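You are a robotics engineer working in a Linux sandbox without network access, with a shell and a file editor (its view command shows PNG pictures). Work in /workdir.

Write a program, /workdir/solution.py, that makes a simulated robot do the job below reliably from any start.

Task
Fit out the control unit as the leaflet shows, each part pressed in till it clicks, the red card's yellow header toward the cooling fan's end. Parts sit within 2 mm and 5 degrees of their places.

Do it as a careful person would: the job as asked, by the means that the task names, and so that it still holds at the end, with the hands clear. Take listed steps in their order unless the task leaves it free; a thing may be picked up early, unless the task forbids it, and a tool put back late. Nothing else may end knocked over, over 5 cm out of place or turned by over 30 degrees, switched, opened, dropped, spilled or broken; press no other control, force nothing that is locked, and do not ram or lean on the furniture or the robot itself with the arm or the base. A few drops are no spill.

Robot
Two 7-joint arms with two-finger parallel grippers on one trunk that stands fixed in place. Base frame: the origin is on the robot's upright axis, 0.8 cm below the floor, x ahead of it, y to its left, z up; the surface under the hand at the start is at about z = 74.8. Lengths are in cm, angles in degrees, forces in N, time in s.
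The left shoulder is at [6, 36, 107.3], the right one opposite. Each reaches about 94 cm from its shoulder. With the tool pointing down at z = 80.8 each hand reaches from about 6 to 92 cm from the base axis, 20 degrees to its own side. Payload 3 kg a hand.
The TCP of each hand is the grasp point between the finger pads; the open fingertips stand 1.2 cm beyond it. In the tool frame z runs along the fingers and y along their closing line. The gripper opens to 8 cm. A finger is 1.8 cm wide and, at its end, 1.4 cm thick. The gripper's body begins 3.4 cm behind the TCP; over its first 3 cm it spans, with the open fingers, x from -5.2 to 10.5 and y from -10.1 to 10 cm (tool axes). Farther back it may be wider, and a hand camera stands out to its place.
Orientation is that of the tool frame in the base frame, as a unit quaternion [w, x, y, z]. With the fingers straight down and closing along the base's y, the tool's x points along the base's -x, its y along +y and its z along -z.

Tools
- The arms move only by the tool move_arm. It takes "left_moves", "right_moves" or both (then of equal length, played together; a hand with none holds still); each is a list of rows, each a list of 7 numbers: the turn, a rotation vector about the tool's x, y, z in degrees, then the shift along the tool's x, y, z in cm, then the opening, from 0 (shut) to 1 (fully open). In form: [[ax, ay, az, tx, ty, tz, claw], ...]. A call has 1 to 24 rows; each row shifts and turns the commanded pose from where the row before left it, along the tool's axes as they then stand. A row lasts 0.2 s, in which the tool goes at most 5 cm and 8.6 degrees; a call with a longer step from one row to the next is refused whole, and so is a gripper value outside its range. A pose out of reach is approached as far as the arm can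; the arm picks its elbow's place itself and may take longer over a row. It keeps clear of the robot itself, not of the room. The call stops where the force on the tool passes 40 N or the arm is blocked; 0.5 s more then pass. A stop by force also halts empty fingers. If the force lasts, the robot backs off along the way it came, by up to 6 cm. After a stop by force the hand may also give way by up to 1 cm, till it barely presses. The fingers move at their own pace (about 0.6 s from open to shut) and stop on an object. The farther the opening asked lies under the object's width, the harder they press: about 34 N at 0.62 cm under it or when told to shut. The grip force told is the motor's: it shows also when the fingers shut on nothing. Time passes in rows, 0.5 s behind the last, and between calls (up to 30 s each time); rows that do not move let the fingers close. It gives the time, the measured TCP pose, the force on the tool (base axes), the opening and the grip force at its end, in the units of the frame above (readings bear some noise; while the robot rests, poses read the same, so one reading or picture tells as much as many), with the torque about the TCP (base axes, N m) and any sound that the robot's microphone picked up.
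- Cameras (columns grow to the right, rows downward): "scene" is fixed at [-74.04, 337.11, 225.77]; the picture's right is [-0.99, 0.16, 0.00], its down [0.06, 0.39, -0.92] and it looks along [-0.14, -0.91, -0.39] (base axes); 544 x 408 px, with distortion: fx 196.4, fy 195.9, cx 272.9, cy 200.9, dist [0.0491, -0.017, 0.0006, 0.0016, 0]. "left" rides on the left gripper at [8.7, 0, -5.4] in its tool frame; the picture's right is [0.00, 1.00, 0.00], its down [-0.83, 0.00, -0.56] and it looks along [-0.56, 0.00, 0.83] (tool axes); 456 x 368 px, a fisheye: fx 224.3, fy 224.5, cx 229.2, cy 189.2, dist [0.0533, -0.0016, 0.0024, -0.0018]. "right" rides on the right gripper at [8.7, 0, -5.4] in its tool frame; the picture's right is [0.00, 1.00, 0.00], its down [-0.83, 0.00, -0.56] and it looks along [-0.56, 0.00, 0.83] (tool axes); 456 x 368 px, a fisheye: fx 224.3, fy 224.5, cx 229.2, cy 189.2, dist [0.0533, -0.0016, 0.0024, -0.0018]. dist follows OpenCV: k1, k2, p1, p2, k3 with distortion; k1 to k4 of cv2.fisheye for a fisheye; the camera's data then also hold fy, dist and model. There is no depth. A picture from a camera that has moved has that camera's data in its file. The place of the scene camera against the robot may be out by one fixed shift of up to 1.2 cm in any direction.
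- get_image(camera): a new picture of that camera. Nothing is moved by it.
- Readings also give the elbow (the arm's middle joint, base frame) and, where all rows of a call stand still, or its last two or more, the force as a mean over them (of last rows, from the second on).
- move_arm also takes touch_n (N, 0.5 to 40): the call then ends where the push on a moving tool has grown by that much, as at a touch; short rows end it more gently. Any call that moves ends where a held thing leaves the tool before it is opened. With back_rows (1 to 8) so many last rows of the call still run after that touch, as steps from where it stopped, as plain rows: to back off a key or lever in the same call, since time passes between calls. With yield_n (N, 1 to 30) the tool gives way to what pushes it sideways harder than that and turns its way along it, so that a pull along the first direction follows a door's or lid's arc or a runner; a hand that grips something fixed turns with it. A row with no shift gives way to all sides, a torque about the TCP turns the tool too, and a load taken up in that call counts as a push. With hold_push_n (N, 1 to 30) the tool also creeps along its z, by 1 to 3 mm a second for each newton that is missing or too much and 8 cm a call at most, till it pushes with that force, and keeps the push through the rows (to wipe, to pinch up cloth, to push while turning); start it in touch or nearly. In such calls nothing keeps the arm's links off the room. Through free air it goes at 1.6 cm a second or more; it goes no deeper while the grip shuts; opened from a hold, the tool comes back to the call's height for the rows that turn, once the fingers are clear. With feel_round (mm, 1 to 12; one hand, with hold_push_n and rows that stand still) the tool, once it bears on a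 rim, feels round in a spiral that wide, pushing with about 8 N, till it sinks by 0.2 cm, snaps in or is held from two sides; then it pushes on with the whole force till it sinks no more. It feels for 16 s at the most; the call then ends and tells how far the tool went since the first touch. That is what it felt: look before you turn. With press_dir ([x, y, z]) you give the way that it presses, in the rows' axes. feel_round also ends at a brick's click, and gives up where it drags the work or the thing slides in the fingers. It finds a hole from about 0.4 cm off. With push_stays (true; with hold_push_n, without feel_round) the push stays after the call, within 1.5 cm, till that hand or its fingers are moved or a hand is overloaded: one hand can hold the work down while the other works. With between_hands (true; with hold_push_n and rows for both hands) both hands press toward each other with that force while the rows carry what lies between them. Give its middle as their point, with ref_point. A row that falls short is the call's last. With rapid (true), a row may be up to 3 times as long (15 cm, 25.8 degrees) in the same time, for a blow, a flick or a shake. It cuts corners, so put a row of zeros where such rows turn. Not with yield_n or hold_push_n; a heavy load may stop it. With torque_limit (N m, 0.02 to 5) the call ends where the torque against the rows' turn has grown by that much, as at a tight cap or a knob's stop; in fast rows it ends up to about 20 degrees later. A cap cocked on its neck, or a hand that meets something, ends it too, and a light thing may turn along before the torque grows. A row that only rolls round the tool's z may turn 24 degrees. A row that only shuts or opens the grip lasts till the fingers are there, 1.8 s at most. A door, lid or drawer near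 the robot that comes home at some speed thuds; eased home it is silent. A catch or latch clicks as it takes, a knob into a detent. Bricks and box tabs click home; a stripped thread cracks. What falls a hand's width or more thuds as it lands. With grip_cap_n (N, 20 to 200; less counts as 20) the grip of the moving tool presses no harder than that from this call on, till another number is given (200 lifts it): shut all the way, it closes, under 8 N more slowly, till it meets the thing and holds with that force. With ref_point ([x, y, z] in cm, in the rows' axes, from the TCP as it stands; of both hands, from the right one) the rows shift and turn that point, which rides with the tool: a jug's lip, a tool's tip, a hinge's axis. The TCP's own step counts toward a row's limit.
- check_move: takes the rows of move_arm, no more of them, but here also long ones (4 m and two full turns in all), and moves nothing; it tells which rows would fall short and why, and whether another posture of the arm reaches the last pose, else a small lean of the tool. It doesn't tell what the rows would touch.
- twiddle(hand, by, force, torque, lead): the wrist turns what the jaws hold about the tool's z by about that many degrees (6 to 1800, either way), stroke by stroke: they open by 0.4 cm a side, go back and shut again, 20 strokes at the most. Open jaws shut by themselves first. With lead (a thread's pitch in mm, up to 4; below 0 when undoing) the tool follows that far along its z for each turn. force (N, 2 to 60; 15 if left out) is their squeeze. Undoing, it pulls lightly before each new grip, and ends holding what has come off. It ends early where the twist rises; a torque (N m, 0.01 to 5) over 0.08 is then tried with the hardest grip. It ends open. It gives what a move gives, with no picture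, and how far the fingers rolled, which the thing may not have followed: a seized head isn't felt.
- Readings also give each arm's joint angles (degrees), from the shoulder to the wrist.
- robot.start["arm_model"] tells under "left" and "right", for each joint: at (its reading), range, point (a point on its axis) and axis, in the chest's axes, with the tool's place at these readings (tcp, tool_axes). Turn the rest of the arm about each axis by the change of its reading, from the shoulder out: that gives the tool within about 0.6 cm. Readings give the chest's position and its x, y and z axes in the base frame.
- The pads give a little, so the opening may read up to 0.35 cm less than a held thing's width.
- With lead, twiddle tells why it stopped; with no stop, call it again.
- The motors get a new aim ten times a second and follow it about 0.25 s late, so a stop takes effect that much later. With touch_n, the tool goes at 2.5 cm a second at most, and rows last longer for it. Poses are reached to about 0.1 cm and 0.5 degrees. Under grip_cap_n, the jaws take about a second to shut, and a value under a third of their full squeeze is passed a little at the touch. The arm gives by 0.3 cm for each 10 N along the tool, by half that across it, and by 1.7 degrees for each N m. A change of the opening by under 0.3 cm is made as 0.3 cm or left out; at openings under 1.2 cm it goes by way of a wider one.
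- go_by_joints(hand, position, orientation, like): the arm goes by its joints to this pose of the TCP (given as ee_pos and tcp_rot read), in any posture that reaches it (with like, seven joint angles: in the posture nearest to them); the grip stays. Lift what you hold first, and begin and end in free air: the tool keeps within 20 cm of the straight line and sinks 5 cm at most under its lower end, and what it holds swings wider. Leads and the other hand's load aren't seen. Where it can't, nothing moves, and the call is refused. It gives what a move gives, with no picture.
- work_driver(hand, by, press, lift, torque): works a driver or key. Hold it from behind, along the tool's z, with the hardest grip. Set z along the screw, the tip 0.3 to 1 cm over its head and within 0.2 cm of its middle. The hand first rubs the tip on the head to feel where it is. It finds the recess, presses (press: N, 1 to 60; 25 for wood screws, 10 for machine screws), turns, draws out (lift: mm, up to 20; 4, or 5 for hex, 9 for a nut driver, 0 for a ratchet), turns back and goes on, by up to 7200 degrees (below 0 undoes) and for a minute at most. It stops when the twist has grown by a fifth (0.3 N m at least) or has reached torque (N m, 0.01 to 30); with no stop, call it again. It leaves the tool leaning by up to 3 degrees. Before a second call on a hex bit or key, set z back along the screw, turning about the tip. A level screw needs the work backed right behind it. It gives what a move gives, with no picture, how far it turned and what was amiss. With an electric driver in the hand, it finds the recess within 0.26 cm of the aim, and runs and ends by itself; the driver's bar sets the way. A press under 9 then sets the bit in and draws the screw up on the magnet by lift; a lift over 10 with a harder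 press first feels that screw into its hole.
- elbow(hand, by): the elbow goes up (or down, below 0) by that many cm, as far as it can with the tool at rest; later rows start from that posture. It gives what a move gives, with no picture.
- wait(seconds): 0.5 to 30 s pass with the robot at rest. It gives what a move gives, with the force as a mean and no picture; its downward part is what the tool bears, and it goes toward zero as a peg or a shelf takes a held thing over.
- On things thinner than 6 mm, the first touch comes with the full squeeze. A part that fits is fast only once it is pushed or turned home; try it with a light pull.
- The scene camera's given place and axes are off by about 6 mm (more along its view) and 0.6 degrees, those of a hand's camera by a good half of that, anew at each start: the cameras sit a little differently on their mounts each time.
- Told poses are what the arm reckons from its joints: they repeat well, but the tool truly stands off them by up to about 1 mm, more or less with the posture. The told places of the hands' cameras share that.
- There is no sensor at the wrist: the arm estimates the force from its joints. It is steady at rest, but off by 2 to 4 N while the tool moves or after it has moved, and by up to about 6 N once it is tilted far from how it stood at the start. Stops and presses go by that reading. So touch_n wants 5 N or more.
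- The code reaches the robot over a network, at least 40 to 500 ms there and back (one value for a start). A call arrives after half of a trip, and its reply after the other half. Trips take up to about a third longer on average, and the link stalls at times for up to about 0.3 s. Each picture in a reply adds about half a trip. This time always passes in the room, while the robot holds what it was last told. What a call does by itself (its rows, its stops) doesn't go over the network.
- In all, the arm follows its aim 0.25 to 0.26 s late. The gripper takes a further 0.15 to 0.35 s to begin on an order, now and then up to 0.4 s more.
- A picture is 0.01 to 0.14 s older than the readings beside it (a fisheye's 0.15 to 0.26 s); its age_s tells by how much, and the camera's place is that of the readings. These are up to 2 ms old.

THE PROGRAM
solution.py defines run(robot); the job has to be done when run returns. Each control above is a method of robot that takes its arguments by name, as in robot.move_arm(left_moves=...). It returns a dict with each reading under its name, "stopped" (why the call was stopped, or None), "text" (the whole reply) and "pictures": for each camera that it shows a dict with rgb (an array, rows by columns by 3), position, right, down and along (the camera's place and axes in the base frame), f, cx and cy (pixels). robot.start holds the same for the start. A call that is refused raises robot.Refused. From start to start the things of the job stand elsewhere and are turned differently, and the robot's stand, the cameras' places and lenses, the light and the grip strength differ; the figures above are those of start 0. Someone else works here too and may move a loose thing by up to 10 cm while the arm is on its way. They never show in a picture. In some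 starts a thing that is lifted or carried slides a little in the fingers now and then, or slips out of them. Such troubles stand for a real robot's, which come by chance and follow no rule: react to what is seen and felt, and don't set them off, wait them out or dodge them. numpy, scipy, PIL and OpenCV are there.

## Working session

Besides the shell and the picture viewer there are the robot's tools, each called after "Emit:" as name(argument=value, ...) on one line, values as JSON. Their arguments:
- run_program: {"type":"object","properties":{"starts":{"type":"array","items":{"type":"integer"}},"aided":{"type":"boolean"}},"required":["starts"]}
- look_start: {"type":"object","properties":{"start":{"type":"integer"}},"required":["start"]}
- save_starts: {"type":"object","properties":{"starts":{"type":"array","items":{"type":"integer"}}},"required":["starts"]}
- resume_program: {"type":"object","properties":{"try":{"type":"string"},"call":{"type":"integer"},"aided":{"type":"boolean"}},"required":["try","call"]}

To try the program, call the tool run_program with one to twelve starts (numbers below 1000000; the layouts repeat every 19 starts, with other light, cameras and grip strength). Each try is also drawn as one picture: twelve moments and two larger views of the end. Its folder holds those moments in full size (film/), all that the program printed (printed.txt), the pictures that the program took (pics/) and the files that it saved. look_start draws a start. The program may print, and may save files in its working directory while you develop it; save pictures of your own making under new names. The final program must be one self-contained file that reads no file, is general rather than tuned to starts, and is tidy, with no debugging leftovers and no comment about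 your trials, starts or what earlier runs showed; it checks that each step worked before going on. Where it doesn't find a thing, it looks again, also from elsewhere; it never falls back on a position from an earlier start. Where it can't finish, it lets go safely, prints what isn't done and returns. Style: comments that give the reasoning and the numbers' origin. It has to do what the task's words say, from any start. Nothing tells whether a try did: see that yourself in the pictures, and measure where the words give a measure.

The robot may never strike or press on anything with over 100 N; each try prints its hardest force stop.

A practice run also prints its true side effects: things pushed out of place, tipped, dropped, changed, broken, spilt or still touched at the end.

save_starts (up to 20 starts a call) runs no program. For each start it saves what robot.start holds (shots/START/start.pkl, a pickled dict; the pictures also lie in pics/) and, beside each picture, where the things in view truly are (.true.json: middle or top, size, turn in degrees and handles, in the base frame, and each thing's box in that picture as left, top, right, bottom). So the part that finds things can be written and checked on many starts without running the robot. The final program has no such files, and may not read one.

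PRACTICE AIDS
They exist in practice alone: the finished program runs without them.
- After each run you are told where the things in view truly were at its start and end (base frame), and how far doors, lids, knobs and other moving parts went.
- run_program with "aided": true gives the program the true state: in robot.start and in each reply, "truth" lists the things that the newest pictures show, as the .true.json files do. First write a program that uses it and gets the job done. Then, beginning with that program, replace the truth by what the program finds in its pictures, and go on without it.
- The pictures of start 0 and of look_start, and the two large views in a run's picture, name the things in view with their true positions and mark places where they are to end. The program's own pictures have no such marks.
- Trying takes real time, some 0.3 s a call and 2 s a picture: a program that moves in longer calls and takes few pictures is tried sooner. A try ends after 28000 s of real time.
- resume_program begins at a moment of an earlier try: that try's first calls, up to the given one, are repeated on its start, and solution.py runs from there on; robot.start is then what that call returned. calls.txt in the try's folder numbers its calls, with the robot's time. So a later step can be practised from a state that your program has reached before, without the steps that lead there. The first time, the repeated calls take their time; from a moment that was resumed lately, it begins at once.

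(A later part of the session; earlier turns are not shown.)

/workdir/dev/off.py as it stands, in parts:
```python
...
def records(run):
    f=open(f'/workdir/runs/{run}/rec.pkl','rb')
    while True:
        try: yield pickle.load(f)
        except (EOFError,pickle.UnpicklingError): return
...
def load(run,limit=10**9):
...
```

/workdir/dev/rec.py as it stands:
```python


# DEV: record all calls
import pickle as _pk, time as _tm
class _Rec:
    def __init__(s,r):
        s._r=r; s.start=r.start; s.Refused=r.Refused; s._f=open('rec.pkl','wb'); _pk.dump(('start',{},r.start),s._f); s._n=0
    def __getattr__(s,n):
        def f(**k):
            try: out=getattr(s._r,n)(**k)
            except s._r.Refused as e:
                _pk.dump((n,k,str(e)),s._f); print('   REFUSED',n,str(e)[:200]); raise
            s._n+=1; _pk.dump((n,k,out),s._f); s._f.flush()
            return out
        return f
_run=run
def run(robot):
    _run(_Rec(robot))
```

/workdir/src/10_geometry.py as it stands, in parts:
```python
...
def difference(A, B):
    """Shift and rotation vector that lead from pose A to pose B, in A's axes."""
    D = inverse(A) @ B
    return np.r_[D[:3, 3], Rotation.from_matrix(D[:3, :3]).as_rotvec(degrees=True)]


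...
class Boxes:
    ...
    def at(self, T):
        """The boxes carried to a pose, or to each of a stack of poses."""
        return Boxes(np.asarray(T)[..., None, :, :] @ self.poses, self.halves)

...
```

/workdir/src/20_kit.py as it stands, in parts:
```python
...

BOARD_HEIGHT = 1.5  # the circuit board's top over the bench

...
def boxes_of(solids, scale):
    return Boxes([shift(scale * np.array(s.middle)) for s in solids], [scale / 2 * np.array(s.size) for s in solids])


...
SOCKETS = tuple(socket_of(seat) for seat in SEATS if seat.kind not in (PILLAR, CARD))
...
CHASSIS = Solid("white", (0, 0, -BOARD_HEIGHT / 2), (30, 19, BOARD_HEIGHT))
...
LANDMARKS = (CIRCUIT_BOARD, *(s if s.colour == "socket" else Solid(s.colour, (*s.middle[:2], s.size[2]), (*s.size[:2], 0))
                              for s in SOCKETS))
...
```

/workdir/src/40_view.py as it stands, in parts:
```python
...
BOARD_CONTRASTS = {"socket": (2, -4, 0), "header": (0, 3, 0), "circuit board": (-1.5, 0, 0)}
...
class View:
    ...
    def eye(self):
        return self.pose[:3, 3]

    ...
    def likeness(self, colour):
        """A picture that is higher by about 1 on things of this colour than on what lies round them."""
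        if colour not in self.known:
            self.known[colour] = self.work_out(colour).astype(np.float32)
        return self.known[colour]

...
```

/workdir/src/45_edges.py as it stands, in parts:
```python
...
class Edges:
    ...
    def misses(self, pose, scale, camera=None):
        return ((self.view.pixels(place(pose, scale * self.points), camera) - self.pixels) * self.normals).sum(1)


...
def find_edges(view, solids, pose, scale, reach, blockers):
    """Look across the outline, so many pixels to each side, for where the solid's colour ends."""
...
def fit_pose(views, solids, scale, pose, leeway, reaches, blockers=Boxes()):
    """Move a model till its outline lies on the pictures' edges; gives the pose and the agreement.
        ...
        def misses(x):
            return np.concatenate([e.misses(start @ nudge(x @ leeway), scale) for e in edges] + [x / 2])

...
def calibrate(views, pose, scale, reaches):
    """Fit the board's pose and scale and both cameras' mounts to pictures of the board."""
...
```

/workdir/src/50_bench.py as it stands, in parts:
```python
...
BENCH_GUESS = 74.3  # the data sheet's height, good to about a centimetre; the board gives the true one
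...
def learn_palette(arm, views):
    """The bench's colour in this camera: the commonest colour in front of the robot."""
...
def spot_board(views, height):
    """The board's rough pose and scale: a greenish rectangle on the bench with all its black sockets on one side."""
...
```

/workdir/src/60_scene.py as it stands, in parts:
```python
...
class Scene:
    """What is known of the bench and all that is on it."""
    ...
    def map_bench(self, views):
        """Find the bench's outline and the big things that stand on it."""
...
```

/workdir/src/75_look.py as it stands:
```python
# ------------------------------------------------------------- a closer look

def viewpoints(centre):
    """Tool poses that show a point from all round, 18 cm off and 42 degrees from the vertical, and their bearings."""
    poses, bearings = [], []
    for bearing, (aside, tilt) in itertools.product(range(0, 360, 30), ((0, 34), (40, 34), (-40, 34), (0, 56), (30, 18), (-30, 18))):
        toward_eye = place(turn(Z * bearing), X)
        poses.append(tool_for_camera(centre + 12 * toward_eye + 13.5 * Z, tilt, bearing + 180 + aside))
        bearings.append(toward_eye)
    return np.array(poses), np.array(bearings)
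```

View /workdir/view/a.png

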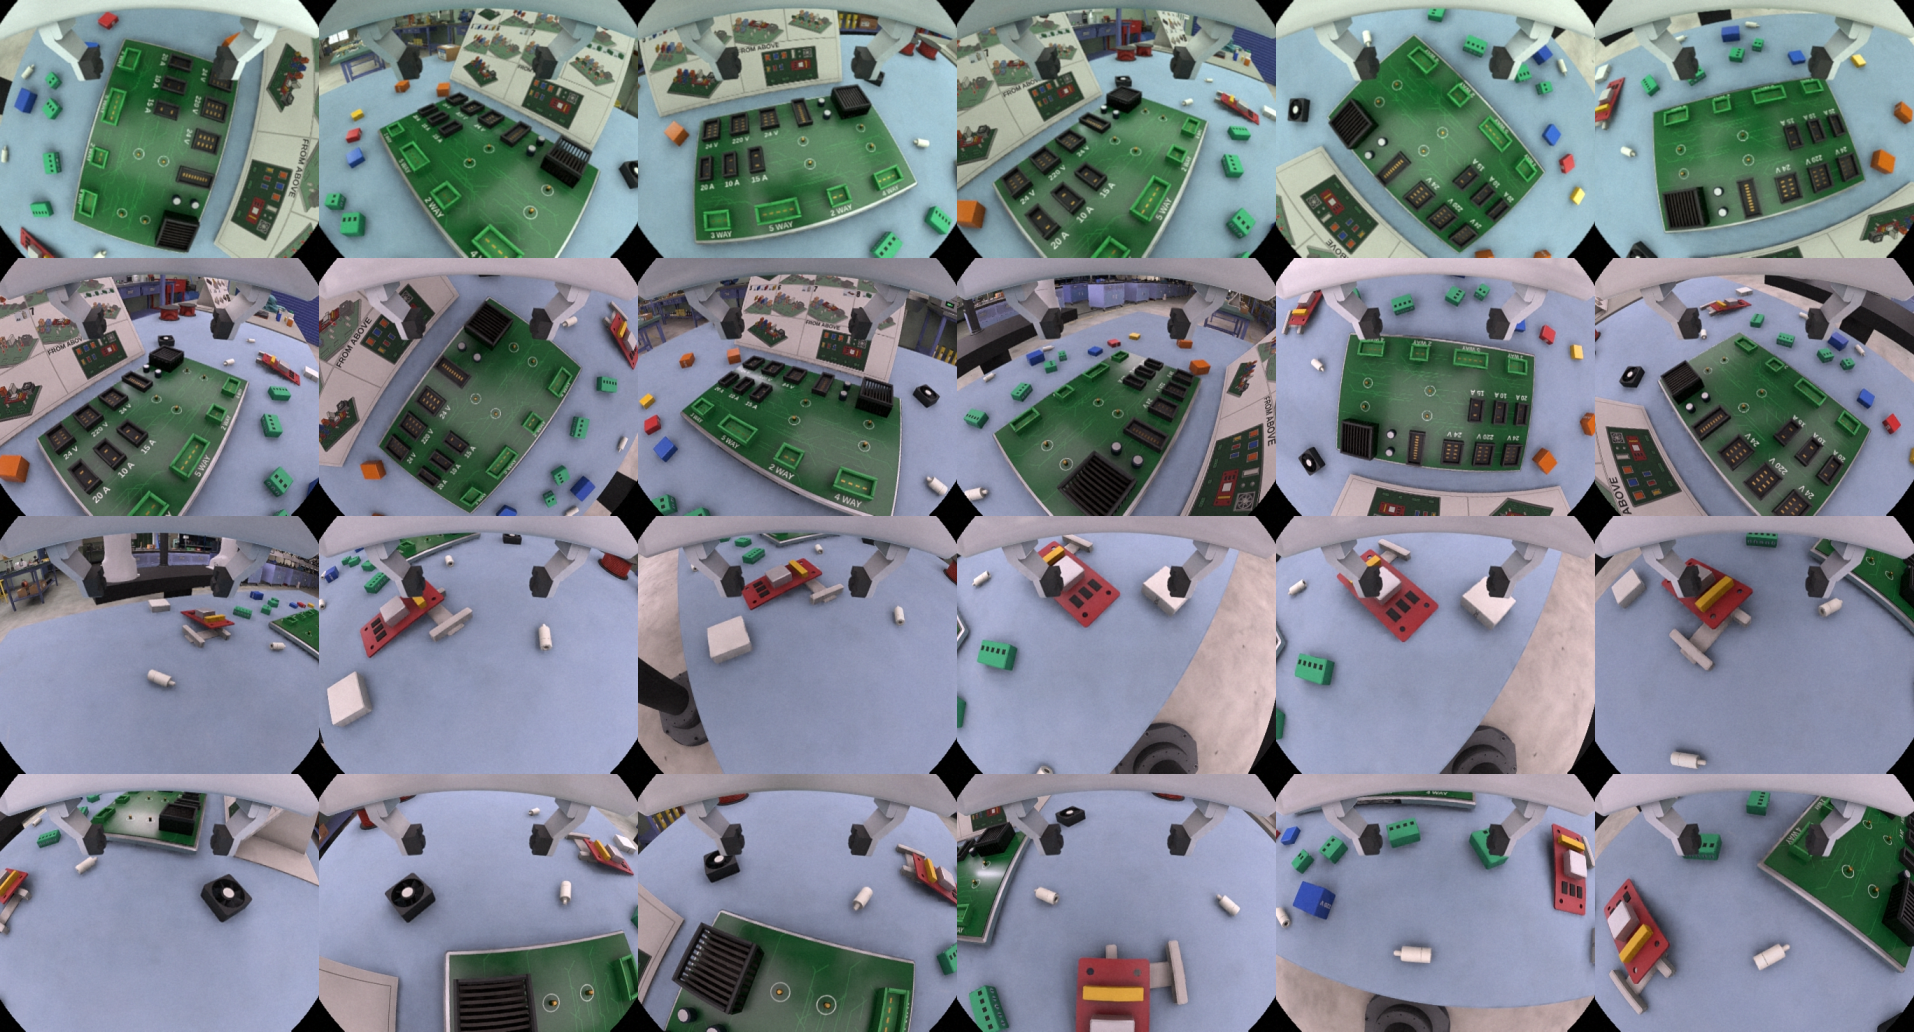

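```bash
cd /workdir; sed -i 's/((0, 34), (40, 34), (-40, 34), (0, 56), (30, 18), (-30, 18))/((0, 22), (0, 37), (0, 54), (30, 54), (-30, 54))/' src/75_look.py; cat src/*.py dev/e3.py dev/rec.py > solution.py
```

```text
(no output)
```

Emit:
run_program(starts=[0,2,3,4,7,8,10,11], aided=true)

```text
start 0: the program ran to its end; ended at 257 s after 121 calls; force stops 0; side effects: none; picture: runs/011_start0/film.png
truly, at the start (base frame, cm): control chassis middle [64.1, 9.9, 77.0], turned 80.0 degrees; plug-in relay middle [62.1, 43.4, 75.9], turned 145.0 degrees; plug-in relay middle [43.1, 30.1, 75.9], turned -9.0 degrees; plug-in relay middle [78.7, 33.2, 75.9], turned 25.0 degrees; cartridge fuse middle [58.2, 33.8, 75.4], turned -115.0 degrees; cartridge fuse middle [62.2, 56.1, 75.4], turned 70.0 degrees; cartridge fuse middle [45.7, 19.9, 75.4], turned 153.0 degrees; three-way terminal block middle [67.8, 33.1, 75.6], turned 45.0 degrees; five-way terminal block middle [46.3, 42.1, 75.6], turned -135.0 degrees; two-way terminal block middle [69.1, 39.6, 75.6], turned -149.0 degrees; four-way terminal block middle [73.9, 46.5, 75.6], turned -107.0 degrees; encoder module middle [69.0, -32.9, 75.6], turned 10.0 degrees; cooling fan middle [46.2, -20.8, 75.6], turned 120.0 degrees; board pillar middle [48.2, 48.2, 75.4], turned 45.0 degrees; board pillar middle [65.2, -16.9, 75.4], turned -136.0 degrees; board pillar middle [73.8, -12.8, 75.4], turned -83.0 degrees
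truly, at the end (base frame, cm): control chassis middle [64.1, 9.9, 77.0], turned 80.0 degrees; plug-in relay middle [62.1, 43.4, 75.9], turned 145.0 degrees; plug-in relay middle [43.1, 30.1, 75.9], turned -9.0 degrees; plug-in relay middle [78.7, 33.2, 75.9], turned 25.0 degrees; cartridge fuse middle [58.2, 33.8, 75.4], turned -115.0 degrees; cartridge fuse middle [62.2, 56.1, 75.4], turned 70.0 degrees; cartridge fuse middle [45.7, 19.9, 75.4], turned 153.0 degrees; three-way terminal block middle [67.8, 33.1, 75.6], turned 45.0 degrees; five-way terminal block middle [46.3, 42.1, 75.6], turned -135.0 degrees; two-way terminal block middle [69.1, 39.6, 75.6], turned -149.0 degrees; four-way terminal block middle [73.9, 46.5, 75.6], turned -107.0 degrees; encoder module middle [69.0, -32.9, 75.6], turned 10.0 degrees; cooling fan middle [46.2, -20.8, 75.6], turned 120.0 degrees; board pillar middle [48.2, 48.2, 75.4], turned 45.0 degrees; board pillar middle [65.2, -16.9, 75.4], turned -136.0 degrees; board pillar middle [73.8, -12.8, 75.4], turned -83.0 degrees
cal 0.8287239204269772 [64.08485617  9.85572023 76.51787109] 1.0758864303699929 74.90404144286951 87.6
end 256.9

start 2: the program ran to its end; ended at 227 s after 111 calls; force stops 0; side effects: none; picture: runs/011_start2/film.png
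truly, at the start (base frame, cm): control chassis middle [51.4, 10.9, 75.9], turned 85.0 degrees; plug-in relay middle [62.0, 39.1, 74.9], turned -40.0 degrees; plug-in relay middle [45.1, 46.3, 74.9], turned 150.0 degrees; plug-in relay middle [49.7, 37.9, 74.9], turned -78.0 degrees; cartridge fuse middle [68.0, 21.8, 74.5], turned -86.0 degrees; cartridge fuse middle [61.4, 55.9, 74.5], turned 65.0 degrees; cartridge fuse middle [53.7, 32.0, 74.5], turned 119.0 degrees; three-way terminal block middle [50.8, 58.3, 74.6], turned 76.0 degrees; five-way terminal block middle [35.4, 1.5, 74.6], turned 173.0 degrees; two-way terminal block middle [64.7, 25.5, 74.6], turned 104.0 degrees; four-way terminal block middle [41.0, 39.6, 74.6], turned -18.0 degrees; encoder module middle [52.8, -27.3, 74.6], turned 157.0 degrees; cooling fan middle [37.2, -12.7, 74.7], turned -120.0 degrees; board pillar middle [59.8, 31.3, 74.5], turned -97.0 degrees; board pillar middle [34.5, 22.8, 74.5], turned -155.0 degrees; board pillar middle [36.1, 7.7, 74.5], turned 91.0 degrees
truly, at the end (base frame, cm): control chassis middle [51.4, 10.9, 75.9], turned 85.0 degrees; plug-in relay middle [62.0, 39.1, 74.9], turned -40.0 degrees; plug-in relay middle [45.1, 46.3, 74.9], turned 150.0 degrees; plug-in relay middle [49.7, 37.9, 74.9], turned -78.0 degrees; cartridge fuse middle [68.0, 21.8, 74.5], turned -86.0 degrees; cartridge fuse middle [61.4, 55.9, 74.5], turned 65.0 degrees; cartridge fuse middle [53.7, 32.0, 74.5], turned 119.0 degrees; three-way terminal block middle [50.8, 58.3, 74.6], turned 76.0 degrees; five-way terminal block middle [35.4, 1.5, 74.6], turned 173.0 degrees; two-way terminal block middle [64.7, 25.5, 74.6], turned 104.0 degrees; four-way terminal block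 middle [41.0, 39.6, 74.6], turned -18.0 degrees; encoder module middle [52.8, -27.3, 74.6], turned 157.0 degrees; cooling fan middle [37.2, -12.7, 74.7], turned -120.0 degrees; board pillar middle [59.8, 31.3, 74.5], turned -97.0 degrees; board pillar middle [34.5, 22.8, 74.5], turned -155.0 degrees; board pillar middle [36.1, 7.7, 74.5], turned 91.0 degrees
cal 0.8587023686920701 [51.41127447 10.92684172 75.44209459] 0.9621827117063777 73.99882052308709 80.7
end 226.7

start 3: the program ran to its end; ended at 240 s after 125 calls; force stops 0; side effects: none; picture: runs/011_start3/film.png
truly, at the start (base frame, cm): control chassis middle [61.8, 11.8, 75.2], turned -88.0 degrees; plug-in relay middle [64.8, 42.8, 74.2], turned 145.0 degrees; plug-in relay middle [50.3, 43.7, 74.2], turned 62.0 degrees; plug-in relay middle [45.2, 29.4, 74.2], turned -127.0 degrees; cartridge fuse middle [68.9, 32.4, 73.7], turned -76.0 degrees; cartridge fuse middle [63.6, 52.7, 73.7], turned 91.0 degrees; cartridge fuse middle [57.9, 32.8, 73.7], turned -169.0 degrees; three-way terminal block middle [46.1, 35.4, 73.9], turned -27.0 degrees; five-way terminal block middle [74.3, 32.6, 73.9], turned 58.0 degrees; two-way terminal block middle [41.6, 6.6, 73.9], turned -69.0 degrees; four-way terminal block middle [71.2, 56.6, 73.9], turned -22.0 degrees; encoder module middle [74.5, -13.3, 73.9], turned -67.0 degrees; cooling fan middle [88.2, -17.1, 73.9], turned -130.0 degrees; board pillar middle [43.0, 11.1, 73.8], turned -28.0 degrees; board pillar middle [66.1, -10.4, 73.8], turned 175.0 degrees; board pillar middle [76.5, -1.9, 73.8], turned 128.0 degrees
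truly, at the end (base frame, cm): control chassis middle [55.8, 10.1, 75.2], turned -86.0 degrees; plug-in relay middle [64.8, 42.8, 74.2], turned 145.0 degrees; plug-in relay middle [50.3, 43.7, 74.2], turned 62.0 degrees; plug-in relay middle [45.2, 29.4, 74.2], turned -127.0 degrees; cartridge fuse middle [68.9, 32.4, 73.7], turned -76.0 degrees; cartridge fuse middle [63.6, 52.7, 73.7], turned 91.0 degrees; cartridge fuse middle [57.9, 32.8, 73.7], turned -169.0 degrees; three-way terminal block middle [46.1, 35.4, 73.9], turned -27.0 degrees; five-way terminal block middle [74.3, 32.6, 73.9], turned 58.0 degrees; two-way terminal block middle [41.6, 6.6, 73.9], turned -69.0 degrees; four-way terminal block middle [71.2, 56.6, 73.9], turned -22.0 degrees; encoder module middle [74.5, -13.3, 73.9], turned -67.0 degrees; board pillar middle [43.0, 11.1, 73.8], turned -28.0 degrees; board pillar middle [66.1, -10.4, 73.8], turned 175.0 degrees; board pillar middle [76.5, -1.9, 73.8], turned 128.0 degrees; board pillar middle [50.3, -26.2, 73.8], turned 19.0 degrees
cal 0.8613138686131386 [61.74118688 11.76562695 74.67477353] 0.9941896226608797 73.18348910020488 78.2
end 240.3

start 4: the program ran to its end; ended at 248 s after 121 calls; force stops 0; side effects: none; picture: runs/011_start4/film.png
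truly, at the start (base frame, cm): control chassis middle [71.2, 11.9, 76.9], turned -78.0 degrees; plug-in relay middle [61.8, 43.3, 75.8], turned -113.0 degrees; plug-in relay middle [65.5, 30.7, 75.8], turned 180.0 degrees; plug-in relay middle [53.4, 37.3, 75.8], turned 147.0 degrees; cartridge fuse middle [44.6, 23.6, 75.3], turned 148.0 degrees; cartridge fuse middle [62.7, 51.8, 75.3], turned -64.0 degrees; cartridge fuse middle [53.8, 58.1, 75.3], turned -130.0 degrees; three-way terminal block middle [75.0, 39.5, 75.5], turned 155.0 degrees; five-way terminal block middle [50.0, 30.2, 75.5], turned 44.0 degrees; two-way terminal block middle [58.5, 31.4, 75.5], turned -56.0 degrees; four-way terminal block middle [46.8, 42.9, 75.5], turned 160.0 degrees; encoder module middle [91.0, -14.7, 75.5], turned 16.0 degrees; cooling fan middle [51.4, -10.6, 75.5], turned 158.0 degrees; board pillar middle [52.9, 11.6, 75.3], turned -43.0 degrees; board pillar middle [57.0, -26.9, 75.3], turned 93.0 degrees; board pillar middle [67.9, -22.5, 75.3], turned -141.0 degrees
truly, at the end (base frame, cm): control chassis middle [71.2, 11.9, 76.9], turned -78.0 degrees; plug-in relay middle [61.8, 43.3, 75.8], turned -113.0 degrees; plug-in relay middle [65.5, 30.7, 75.8], turned 180.0 degrees; plug-in relay middle [53.4, 37.3, 75.8], turned 147.0 degrees; cartridge fuse middle [44.6, 23.6, 75.3], turned 148.0 degrees; cartridge fuse middle [62.7, 51.8, 75.3], turned -64.0 degrees; cartridge fuse middle [53.8, 58.1, 75.3], turned -130.0 degrees; three-way terminal block middle [75.0, 39.5, 75.5], turned 155.0 degrees; five-way terminal block middle [50.0, 30.2, 75.5], turned 44.0 degrees; two-way terminal block middle [58.5, 31.4, 75.5], turned -56.0 degrees; four-way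 terminal block middle [46.8, 42.9, 75.5], turned 160.0 degrees; cooling fan middle [51.4, -10.6, 75.5], turned 158.0 degrees; board pillar middle [52.9, 11.6, 75.3], turned -43.0 degrees; board pillar middle [57.0, -26.9, 75.3], turned 93.0 degrees; board pillar middle [82.2, -5.4, 75.3], turned 39.0 degrees; logic card middle [68.0, -10.2, 77.0], turned -169.0 degrees
cal 0.8576893649579189 [71.19803609 11.89376494 76.34780383] 1.0764986856748588 74.73305580083871 90.6
end 247.9

start 7: the program ran to its end; ended at 238 s after 115 calls; force stops 0; side effects: none; picture: runs/011_start7/film.png
truly, at the start (base frame, cm): control chassis middle [56.1, -1.8, 75.2], turned -96.0 degrees; plug-in relay middle [53.8, 26.1, 74.2], turned -174.0 degrees; plug-in relay middle [50.8, 42.0, 74.2], turned -39.0 degrees; plug-in relay middle [55.6, 32.5, 74.2], turned 29.0 degrees; cartridge fuse middle [73.6, 20.2, 73.7], turned -118.0 degrees; cartridge fuse middle [72.1, 43.8, 73.7], turned 5.0 degrees; cartridge fuse middle [41.5, 27.0, 73.7], turned 75.0 degrees; three-way terminal block middle [62.8, 38.6, 73.9], turned -153.0 degrees; five-way terminal block middle [39.7, -11.2, 73.9], turned 35.0 degrees; two-way terminal block middle [65.0, 21.0, 73.9], turned 15.0 degrees; four-way terminal block middle [32.7, -9.0, 73.9], turned -96.0 degrees; encoder module middle [64.5, -31.7, 73.9], turned 63.0 degrees; cooling fan middle [71.6, -24.8, 73.9], turned -102.0 degrees; board pillar middle [45.7, 15.7, 73.8], turned 95.0 degrees; board pillar middle [47.9, 20.5, 73.8], turned 170.0 degrees; board pillar middle [53.6, -38.3, 73.8], turned 148.0 degrees
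truly, at the end (base frame, cm): control chassis middle [56.1, -1.8, 75.2], turned -96.0 degrees; plug-in relay middle [53.8, 26.1, 74.2], turned -174.0 degrees; plug-in relay middle [50.8, 42.0, 74.2], turned -39.0 degrees; plug-in relay middle [55.6, 32.5, 74.2], turned 29.0 degrees; cartridge fuse middle [73.6, 20.2, 73.7], turned -118.0 degrees; cartridge fuse middle [72.1, 43.8, 73.7], turned 5.0 degrees; cartridge fuse middle [41.5, 27.0, 73.7], turned 75.0 degrees; three-way terminal block middle [62.8, 38.6, 73.9], turned -153.0 degrees; five-way terminal block middle [39.7, -11.2, 73.9], turned 35.0 degrees; two-way terminal block middle [65.0, 21.0, 73.9], turned 15.0 degrees; four-way terminal block middle [32.7, -9.0, 73.9], turned -96.0 degrees; encoder module middle [64.5, -31.7, 73.9], turned 63.0 degrees; cooling fan middle [71.6, -24.8, 73.9], turned -102.0 degrees; board pillar middle [45.7, 15.7, 73.8], turned 95.0 degrees; board pillar middle [47.9, 20.5, 73.8], turned 170.0 degrees; board pillar middle [53.6, -38.3, 73.8], turned 148.0 degrees
cal 0.8606300855414145 [56.0674598  -1.75592223 74.75281422] 1.0009796431576623 73.25134475987701 83.2
end 237.5

start 8: the program ran to its end; ended at 233 s after 119 calls; force stops 0; side effects: none; picture: runs/011_start8/film.png
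truly, at the start (base frame, cm): control chassis middle [53.7, 18.0, 76.3], turned -80.0 degrees; plug-in relay middle [45.9, 41.2, 75.4], turned -150.0 degrees; plug-in relay middle [42.4, 47.9, 75.4], turned -44.0 degrees; plug-in relay middle [37.2, 37.3, 75.4], turned -68.0 degrees; cartridge fuse middle [71.3, 48.5, 74.9], turned -32.0 degrees; cartridge fuse middle [53.2, 52.2, 74.9], turned 31.0 degrees; cartridge fuse middle [65.9, 58.1, 74.9], turned -4.0 degrees; three-way terminal block middle [38.9, 15.6, 75.1], turned -47.0 degrees; five-way terminal block middle [33.0, 30.0, 75.1], turned 75.0 degrees; two-way terminal block middle [55.1, 37.9, 75.1], turned 72.0 degrees; four-way terminal block middle [43.9, 55.1, 75.1], turned 57.0 degrees; encoder module middle [62.0, -22.0, 75.1], turned 81.0 degrees; cooling fan middle [69.3, 11.7, 75.1], turned 131.0 degrees; board pillar middle [42.1, -1.9, 74.9], turned 60.0 degrees; board pillar middle [35.4, 1.4, 74.9], turned 2.0 degrees; board pillar middle [46.4, -12.5, 74.9], turned -123.0 degrees
truly, at the end (base frame, cm): control chassis middle [53.7, 18.0, 76.3], turned -80.0 degrees; plug-in relay middle [45.9, 41.2, 75.4], turned -150.0 degrees; plug-in relay middle [42.4, 47.9, 75.4], turned -44.0 degrees; plug-in relay middle [37.2, 37.3, 75.4], turned -68.0 degrees; cartridge fuse middle [71.3, 48.5, 74.9], turned -32.0 degrees; cartridge fuse middle [53.2, 52.2, 74.9], turned 31.0 degrees; cartridge fuse middle [65.9, 58.1, 74.9], turned -4.0 degrees; three-way terminal block middle [38.9, 15.6, 75.1], turned -47.0 degrees; five-way terminal block middle [33.0, 30.0, 75.1], turned 75.0 degrees; two-way terminal block middle [55.1, 37.9, 75.1], turned 72.0 degrees; four-way terminal block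 middle [43.9, 55.1, 75.1], turned 57.0 degrees; encoder module middle [62.0, -22.0, 75.1], turned 81.0 degrees; cooling fan middle [69.3, 11.7, 75.1], turned 131.0 degrees; board pillar middle [42.1, -1.9, 74.9], turned 60.0 degrees; board pillar middle [35.4, 1.4, 74.9], turned 2.0 degrees; board pillar middle [46.4, -12.5, 74.9], turned -123.0 degrees
cal 0.8401090728805156 [53.6919968  17.96982427 75.90624279] 0.9862622173509109 74.42684946793257 78.8
end 233.1

start 10: the program ran to its end; ended at 269 s after 121 calls; force stops 0; side effects: none; picture: runs/011_start10/film.png
truly, at the start (base frame, cm): control chassis middle [68.4, 14.2, 75.2], turned -89.0 degrees; plug-in relay middle [87.0, 31.8, 74.2], turned -14.0 degrees; plug-in relay middle [75.9, 33.0, 74.2], turned 88.0 degrees; plug-in relay middle [62.9, 60.4, 74.2], turned 11.0 degrees; cartridge fuse middle [82.7, 9.3, 73.8], turned -94.0 degrees; cartridge fuse middle [72.8, 40.9, 73.8], turned 58.0 degrees; cartridge fuse middle [52.2, 46.7, 73.8], turned -77.0 degrees; three-way terminal block middle [50.0, 17.8, 74.0], turned 5.0 degrees; five-way terminal block middle [48.0, -0.7, 74.0], turned -82.0 degrees; two-way terminal block middle [65.5, 37.3, 74.0], turned 39.0 degrees; four-way terminal block middle [54.9, 18.4, 74.0], turned -160.0 degrees; encoder module middle [89.9, -22.9, 74.0], turned 90.0 degrees; cooling fan middle [77.8, -12.9, 74.0], turned 76.0 degrees; board pillar middle [49.7, 30.0, 73.8], turned -37.0 degrees; board pillar middle [55.0, 12.9, 73.8], turned 116.0 degrees; board pillar middle [47.9, 10.5, 73.8], turned 98.0 degrees
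truly, at the end (base frame, cm): control chassis middle [68.4, 14.2, 75.2], turned -89.0 degrees; plug-in relay middle [87.0, 31.8, 74.2], turned -14.0 degrees; plug-in relay middle [75.9, 33.0, 74.2], turned 88.0 degrees; plug-in relay middle [62.9, 60.4, 74.2], turned 11.0 degrees; cartridge fuse middle [82.7, 9.3, 73.8], turned -94.0 degrees; cartridge fuse middle [72.8, 40.9, 73.8], turned 58.0 degrees; cartridge fuse middle [52.2, 46.7, 73.8], turned -77.0 degrees; three-way terminal block middle [50.0, 17.8, 74.0], turned 5.0 degrees; five-way terminal block middle [48.0, -0.7, 74.0], turned -82.0 degrees; two-way terminal block middle [65.5, 37.3, 74.0], turned 39.0 degrees; four-way terminal block middle [54.9, 18.4, 74.0], turned -160.0 degrees; cooling fan middle [77.8, -12.9, 74.0], turned 76.0 degrees; board pillar middle [49.7, 30.0, 73.8], turned -37.0 degrees; board pillar middle [55.0, 12.9, 73.8], turned 116.0 degrees; board pillar middle [47.9, 10.5, 73.8], turned 98.0 degrees; board pillar middle [71.6, -8.6, 73.8], turned -162.0 degrees
cal 0.8691333498882543 [68.51442872 14.1516272  74.69186809] 0.9603487018999826 73.25134504190144 91.6
end 268.4

start 11: the program ran to its end; ended at 252 s after 119 calls; force stops 0; side effects: none; picture: runs/011_start11/film.png
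truly, at the start (base frame, cm): control chassis middle [59.5, -2.6, 75.8], turned -71.0 degrees; plug-in relay middle [62.4, 30.9, 74.7], turned 40.0 degrees; plug-in relay middle [60.2, 46.7, 74.7], turned 129.0 degrees; plug-in relay middle [63.1, 24.3, 74.7], turned 172.0 degrees; cartridge fuse middle [38.9, 1.8, 74.2], turned 136.0 degrees; cartridge fuse middle [40.8, 14.7, 74.2], turned 107.0 degrees; cartridge fuse middle [39.8, 35.8, 74.2], turned 98.0 degrees; three-way terminal block middle [68.7, 30.5, 74.4], turned 81.0 degrees; five-way terminal block middle [37.0, 8.0, 74.4], turned -103.0 degrees; two-way terminal block middle [43.1, 28.9, 74.4], turned 22.0 degrees; four-way terminal block middle [51.1, 27.3, 74.4], turned -29.0 degrees; encoder module middle [53.9, -35.3, 74.4], turned -14.0 degrees; cooling fan middle [38.2, -14.0, 74.5], turned 16.0 degrees; board pillar middle [46.0, 34.0, 74.3], turned -81.0 degrees; board pillar middle [34.7, -4.0, 74.3], turned -35.0 degrees; board pillar middle [41.7, 21.2, 74.3], turned 132.0 degrees
truly, at the end (base frame, cm): control chassis middle [59.5, -2.6, 75.8], turned -71.0 degrees; plug-in relay middle [62.4, 30.9, 74.7], turned 40.0 degrees; plug-in relay middle [60.2, 46.7, 74.7], turned 129.0 degrees; plug-in relay middle [63.1, 24.3, 74.7], turned 172.0 degrees; cartridge fuse middle [38.9, 1.8, 74.2], turned 136.0 degrees; cartridge fuse middle [40.8, 14.7, 74.2], turned 107.0 degrees; cartridge fuse middle [39.8, 35.8, 74.2], turned 98.0 degrees; three-way terminal block middle [68.7, 30.5, 74.4], turned 81.0 degrees; five-way terminal block middle [37.0, 8.0, 74.4], turned -103.0 degrees; two-way terminal block middle [43.1, 28.9, 74.4], turned 22.0 degrees; four-way terminal block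 middle [51.1, 27.3, 74.4], turned -29.0 degrees; encoder module middle [53.9, -35.3, 74.4], turned -14.0 degrees; cooling fan middle [38.2, -14.0, 74.5], turned 16.0 degrees; board pillar middle [46.0, 34.0, 74.3], turned -81.0 degrees; board pillar middle [34.7, -4.0, 74.3], turned -35.0 degrees; board pillar middle [41.7, 21.2, 74.3], turned 132.0 degrees
cal 0.8551801801801802 [59.56736628 -2.58181423 75.30042777] 1.0661679676526965 73.70117582056092 86.5
end 251.2
```

```bash
cd /workdir
cat > dev/t.py <<'E'
exec(open('/workdir/dev/off.py').read())
last=None
for i,(n,k,r) in enumerate(records('011_start3')):
    if isinstance(r,str): continue
    c=[t['centre'] for t in r.get('truth',[]) if 'chassis' in t['name']]
    if c and c[0]!=last: print(i,n,r.get('time'),c); last=c[0]
    if 36<i<60 and n!='get_image': print('  ',i,n,r['time'],r['left_ee_pos'],r['right_ee_pos'],c)
E
python3 dev/t.py
```

```text
0 start 0.0 [[61.8, 11.8, 75.2]]
   37 go_by_joints 70.8 [31.98, 54.07, 103.98] [57.63, 8.01, 89.18] [[61.8, 11.8, 75.2]]
   39 move_arm 75.1 [31.98, 54.07, 103.98] [67.36, 6.82, 88.37] [[61.8, 11.8, 75.2]]
   41 move_arm 78.2 [31.97, 54.07, 103.98] [57.62, 14.99, 89.13] [[61.8, 11.8, 75.2]]
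   43 move_arm 83.6 [31.97, 54.05, 103.99] [52.42, -21.13, 85.07] [[61.8, 11.8, 75.2]]
   44 go_by_joints 85.2 [31.98, 54.05, 103.98] [52.49, -21.13, 85.08] [[61.8, 11.8, 75.2]]
   46 move_arm 90.0 [31.98, 54.05, 103.98] [49.75, -31.16, 80.13] [[61.8, 11.8, 75.2]]
   47 go_by_joints 91.4 [31.98, 54.07, 103.98] [49.77, -31.08, 80.08] [[61.8, 11.8, 75.2]]
   49 move_arm 94.8 [31.98, 54.07, 103.98] [82.65, -14.42, 85.28] [[61.8, 11.8, 75.2]]
   51 move_arm 96.6 [31.98, 54.06, 103.98] [82.64, -14.43, 85.29] [[61.8, 11.8, 75.2]]
   53 move_arm 98.5 [32.0, 54.0, 103.98] [79.65, -16.74, 85.24] [[61.8, 11.8, 75.2]]
   55 move_arm 103.5 [31.98, 54.05, 103.98] [79.68, -9.99, 85.33] [[61.8, 11.8, 75.2]]
   56 go_by_joints 104.9 [31.99, 54.02, 103.98] [79.65, -10.08, 85.31] [[61.8, 11.8, 75.2]]
   58 move_arm 107.5 [31.97, 54.04, 103.98] [69.21, -5.17, 85.07] [[61.8, 11.8, 75.2]]
100 move_arm 196.0 [[55.8, 10.1, 75.2]]
```

```bash
cd /workdir; cat > dev/t.py <<'E'
exec(open('/workdir/dev/off.py').read())
for i,(n,k,r) in enumerate(records('011_start3')):
    if isinstance(r,str): continue
    c=[t['centre'] for t in r.get('truth',[]) if 'chassis' in t['name']]
    if 84<i<106 and n!='get_image': print('  ',i,n,r['time'],r['left_ee_pos'],r['right_ee_pos'],c,r['stopped'],r.get('heard'))
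E
python3 dev/t.py
cat > dev/cal.py <<'E'
exec(open('/workdir/dev/off.py').read())
import functools
RUNS=['010_start1']+[f'011_start{s}' for s in (0,2,3,4,7,8,10,11)]
def calibrated(run,fresh=False):
    link,arms,views,truth=load(run)
    for a in arms.values(): learn_palette(a,views[:8])
    sc=Scene(); f=f'/workdir/runs/{run}/cal.pkl'
    if os.path.exists(f) and not fresh: sc.board,sc.scale,arms['left'].mount,arms['right'].mount=pickle.load(open(f,'rb'))
    else:
        pose,k=spot_board(views[:8],BENCH_GUESS+1.5)
        near=[v for v in views[:8] if np.linalg.norm(v.eye[:2]-pose[:2,3])<42]
        pose,k,ag=calibrate(near,pose,k,(6,5,4,3))
        sc.board,sc.scale,ag=calibrate(near+views[8:20],pose,k,(6,4,3,2,2))
        pickle.dump((sc.board,sc.scale,arms['left'].mount,arms['right'].mount),open(f,'wb'))
    sc.map_bench(views[:8])
    return sc,arms,views,truth
E
sed -i 's/^BOARD_HEIGHT = 1.5/BOARD_HEIGHT = 1.6/' src/20_kit.py
cat > dev/t.py <<'E'
exec(open('/workdir/dev/cal.py').read())
np.set_printoptions(precision=3)
D=[]
for run in RUNS:
    sc,arms,views,truth=calibrated(run,True); t=truth[0]
    print(run,sc.board[:2,3]-t['centre'][:2],round(sc.height-t['foot_top_z'][0],3),round(30*sc.scale-t['size'][0],3),arms['left'].mount,arms['right'].mount)
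    vs=views[8:20]
    offs=[]
    for v in vs:
        p,ag=fit_pose([v],LANDMARKS,sc.scale,sc.board,np.diag([1,1,1,0,0,3.])[[0,1,2,5]],(3,2))
        offs.append(difference(sc.board,p)[[0,1,2,5]])
    print('     per view sd',np.std(offs,0),np.abs(offs).max(0))
    for v in vs: v.known={k:v.likeness(k) for k in BOARD_CONTRASTS}; v.__dict__.pop('tints',None)
    D.append((sc,vs))
for k,s in enumerate(LANDMARKS):
    E=[(sc,find_edges(v,[s],sc.board,sc.scale,2.5,boxes_of([o for j,o in enumerate(SOCKETS) if j!=k-1],sc.scale).at(sc.board))) for sc,vs in D for v in vs]
    def f(x):
        out=[]
        for sc,e in E:
            u=np.sign(e.points-s.middle)*(abs(e.points-s.middle)>=np.array(s.size)/2-1e-6)
            top=(e.points[:,2]-(s.middle[2]-s.size[2]/2))/s.size[2] if s.size[2] else np.ones(len(u))
            P=e.points+np.c_[x[0]+u[:,0]*x[2],x[1]+u[:,1]*x[3],top*x[4]]
            out.append(replace(e,points=P).misses(sc.board,sc.scale))
        return np.concatenate(out)
    r=least_squares(f,np.zeros(5),loss='cauchy',f_scale=.5); print(k,s.middle,np.round(s.size,2),r.x,len(r.fun),np.median(abs(r.fun)).round(3))
E
python3 dev/t.py
```

```text
   85 go_by_joints 167.2 [45.21, 33.96, 80.64] [31.96, -53.99, 104.06] [[61.8, 11.8, 75.2]] None None
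   87 move_arm 172.8 [45.21, 25.14, 80.62] [31.96, -53.98, 104.07] [[61.8, 11.8, 75.2]] None None
   88 move_arm 174.0 [45.15, 24.73, 80.66] [31.96, -53.98, 104.06] [[61.8, 11.8, 75.2]] None None
   90 move_arm 177.5 [64.88, 30.01, 80.16] [31.96, -53.99, 104.06] [[61.8, 11.8, 75.2]] None None
   92 move_arm 182.9 [74.24, 29.67, 85.16] [31.96, -53.99, 104.06] [[61.8, 11.8, 75.2]] None None
   93 go_by_joints 184.5 [74.32, 29.57, 85.17] [31.95, -54.0, 104.06] [[61.8, 11.8, 75.2]] None None
   95 move_arm 186.5 [75.33, 34.16, 85.27] [31.97, -53.97, 104.06] [[61.8, 11.8, 75.2]] None None
   97 move_arm 191.6 [73.96, 26.45, 85.3] [31.95, -54.0, 104.06] [[61.8, 11.8, 75.2]] None None
   98 go_by_joints 193.1 [73.98, 26.32, 85.31] [31.97, -53.98, 104.06] [[61.8, 11.8, 75.2]] None None
   100 move_arm 196.0 [53.79, 30.4, 80.13] [31.97, -53.98, 104.06] [[55.8, 10.1, 75.2]] None None
   102 move_arm 201.6 [60.19, 36.81, 80.16] [31.96, -53.98, 104.06] [[55.8, 10.1, 75.2]] None None
   104 move_arm 203.8 [48.34, 39.18, 80.32] [32.0, -53.96, 104.05] [[55.8, 10.1, 75.2]] None None
010_start1 [ 0.035 -0.05 ] -0.007 -0.04 [-0.06  -0.176 -0.098  0.145  0.045  0.135] [ 0.058 -0.127 -0.69   0.117  0.176 -0.364]
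     per view sd [0.058 0.023 0.042 0.036] [0.082 0.047 0.065 0.061]
011_start0 [-0.015 -0.044] -0.004 0.077 [-0.028  0.309 -0.283 -0.113  0.193 -0.197] [ 0.13   0.082 -0.136 -0.118 -0.26   0.499]
     per view sd [0.024 0.045 0.022 0.058] [0.039 0.064 0.034 0.128]
011_start2 [0.011 0.027] 0.003 0.065 [ 0.041 -0.152  0.087  0.335  0.16   0.446] [ 0.182 -0.32   0.282 -0.448  0.164  0.084]
     per view sd [0.017 0.027 0.022 0.054] [0.039 0.052 0.049 0.115]
011_start3 [-0.059 -0.034] -0.016 0.026 [-0.136 -0.152 -0.209 -0.335  0.221 -0.162] [ 0.422  0.107  0.101 -0.199 -0.014  0.077]
     per view sd [0.05  0.023 0.032 0.056] [0.095 0.055 0.064 0.098]
011_start4 [-0.002 -0.006] -0.075 -0.005 [-0.134  0.395  0.185  0.328 -0.11  -0.029] [-0.048  0.181  0.65  -0.163  0.102 -0.245]
     per view sd [0.041 0.014 0.022 0.044] [0.097 0.026 0.038 0.117]
011_start7 [-0.033  0.044] 0.051 -0.071 [-0.029 -0.066 -0.335 -0.5    0.058 -0.08 ] [ 0.276 -0.007  0.755 -0.232  0.205 -0.059]
     per view sd [0.021 0.031 0.026 0.035] [0.047 0.054 0.069 0.065]
011_start8 [-0.008 -0.03 ] 0.028 0.088 [-0.181  0.057 -0.141 -0.187  0.015  0.134] [ 0.026  0.076 -0.541 -0.06   0.542  0.187]
     per view sd [0.054 0.04  0.039 0.055] [0.08  0.068 0.079 0.117]
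011_start10 [ 0.114 -0.048] -0.045 0.01 [-0.221 -0.124  0.302  0.228  0.017 -0.119] [0.198 0.079 0.412 0.309 0.004 0.503]
     per view sd [0.018 0.017 0.023 0.051] [0.031 0.036 0.052 0.078]
011_start11 [0.067 0.018] -0.005 0.085 [-0.055 -0.084 -0.167  0.02   0.112  0.033] [-0.057 -0.115 -0.053  0.055  0.056  0.175]
     per view sd [0.021 0.012 0.018 0.029] [0.037 0.022 0.032 0.053]
0 (0, 0, 0) [28.95 17.95  0.  ] [-0.     0.     0.037  0.032 -0.055] 10320 0.241
1 (-12, 6.2, 0.475) [2.8  3.5  0.95] [-0.002 -0.003 -0.029 -0.025 -0.023] 3880 0.289
2 (-7.5, 6.2, 0.475) [2.8  3.5  0.95] [-0.     0.008 -0.02  -0.019 -0.021] 4463 0.298
3 (-3, 6.2, 0.475) [2.8  3.5  0.95] [ 0.007  0.003 -0.03  -0.018 -0.026] 4660 0.303
4 (2, 6.2, 0.475) [2.2  4.9  0.95] [-0.003  0.011 -0.034 -0.012 -0.035] 5223 0.363
5 (10, 6.0, 1.25) [4.78 4.78 2.5 ] [ 0.008  0.002 -0.019 -0.021 -0.091] 7386 0.324
6 (-12.5, 0, 0.475) [1.9  3.3  0.95] [-0.01   0.014 -0.027 -0.043 -0.021] 3545 0.352
7 (-9, 0, 0.475) [1.9  3.3  0.95] [ 0.003 -0.001 -0.031 -0.027 -0.076] 3794 0.394
8 (-5.5, 0, 0.475) [1.9  3.3  0.95] [ 0.007  0.008 -0.027 -0.038 -0.022] 4002 0.341
9 (-11, -6.8, 0.95) [3.19 2.2  0.  ] [-0.013 -0.007  0.026  0.029  0.024] 2889 0.267
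10 (-4, -6.8, 0.95) [4.71 2.2  0.  ] [ 0.001 -0.008  0.024  0.025  0.037] 4317 0.281
11 (3, -6.8, 0.95) [2.42 2.2  0.  ] [ 0.012 -0.009  0.022  0.026  0.047] 2805 0.324
12 (10, -6.8, 0.95) [3.95 2.2  0.  ] [ 0.015 -0.01   0.026  0.024  0.045] 3449 0.288
```

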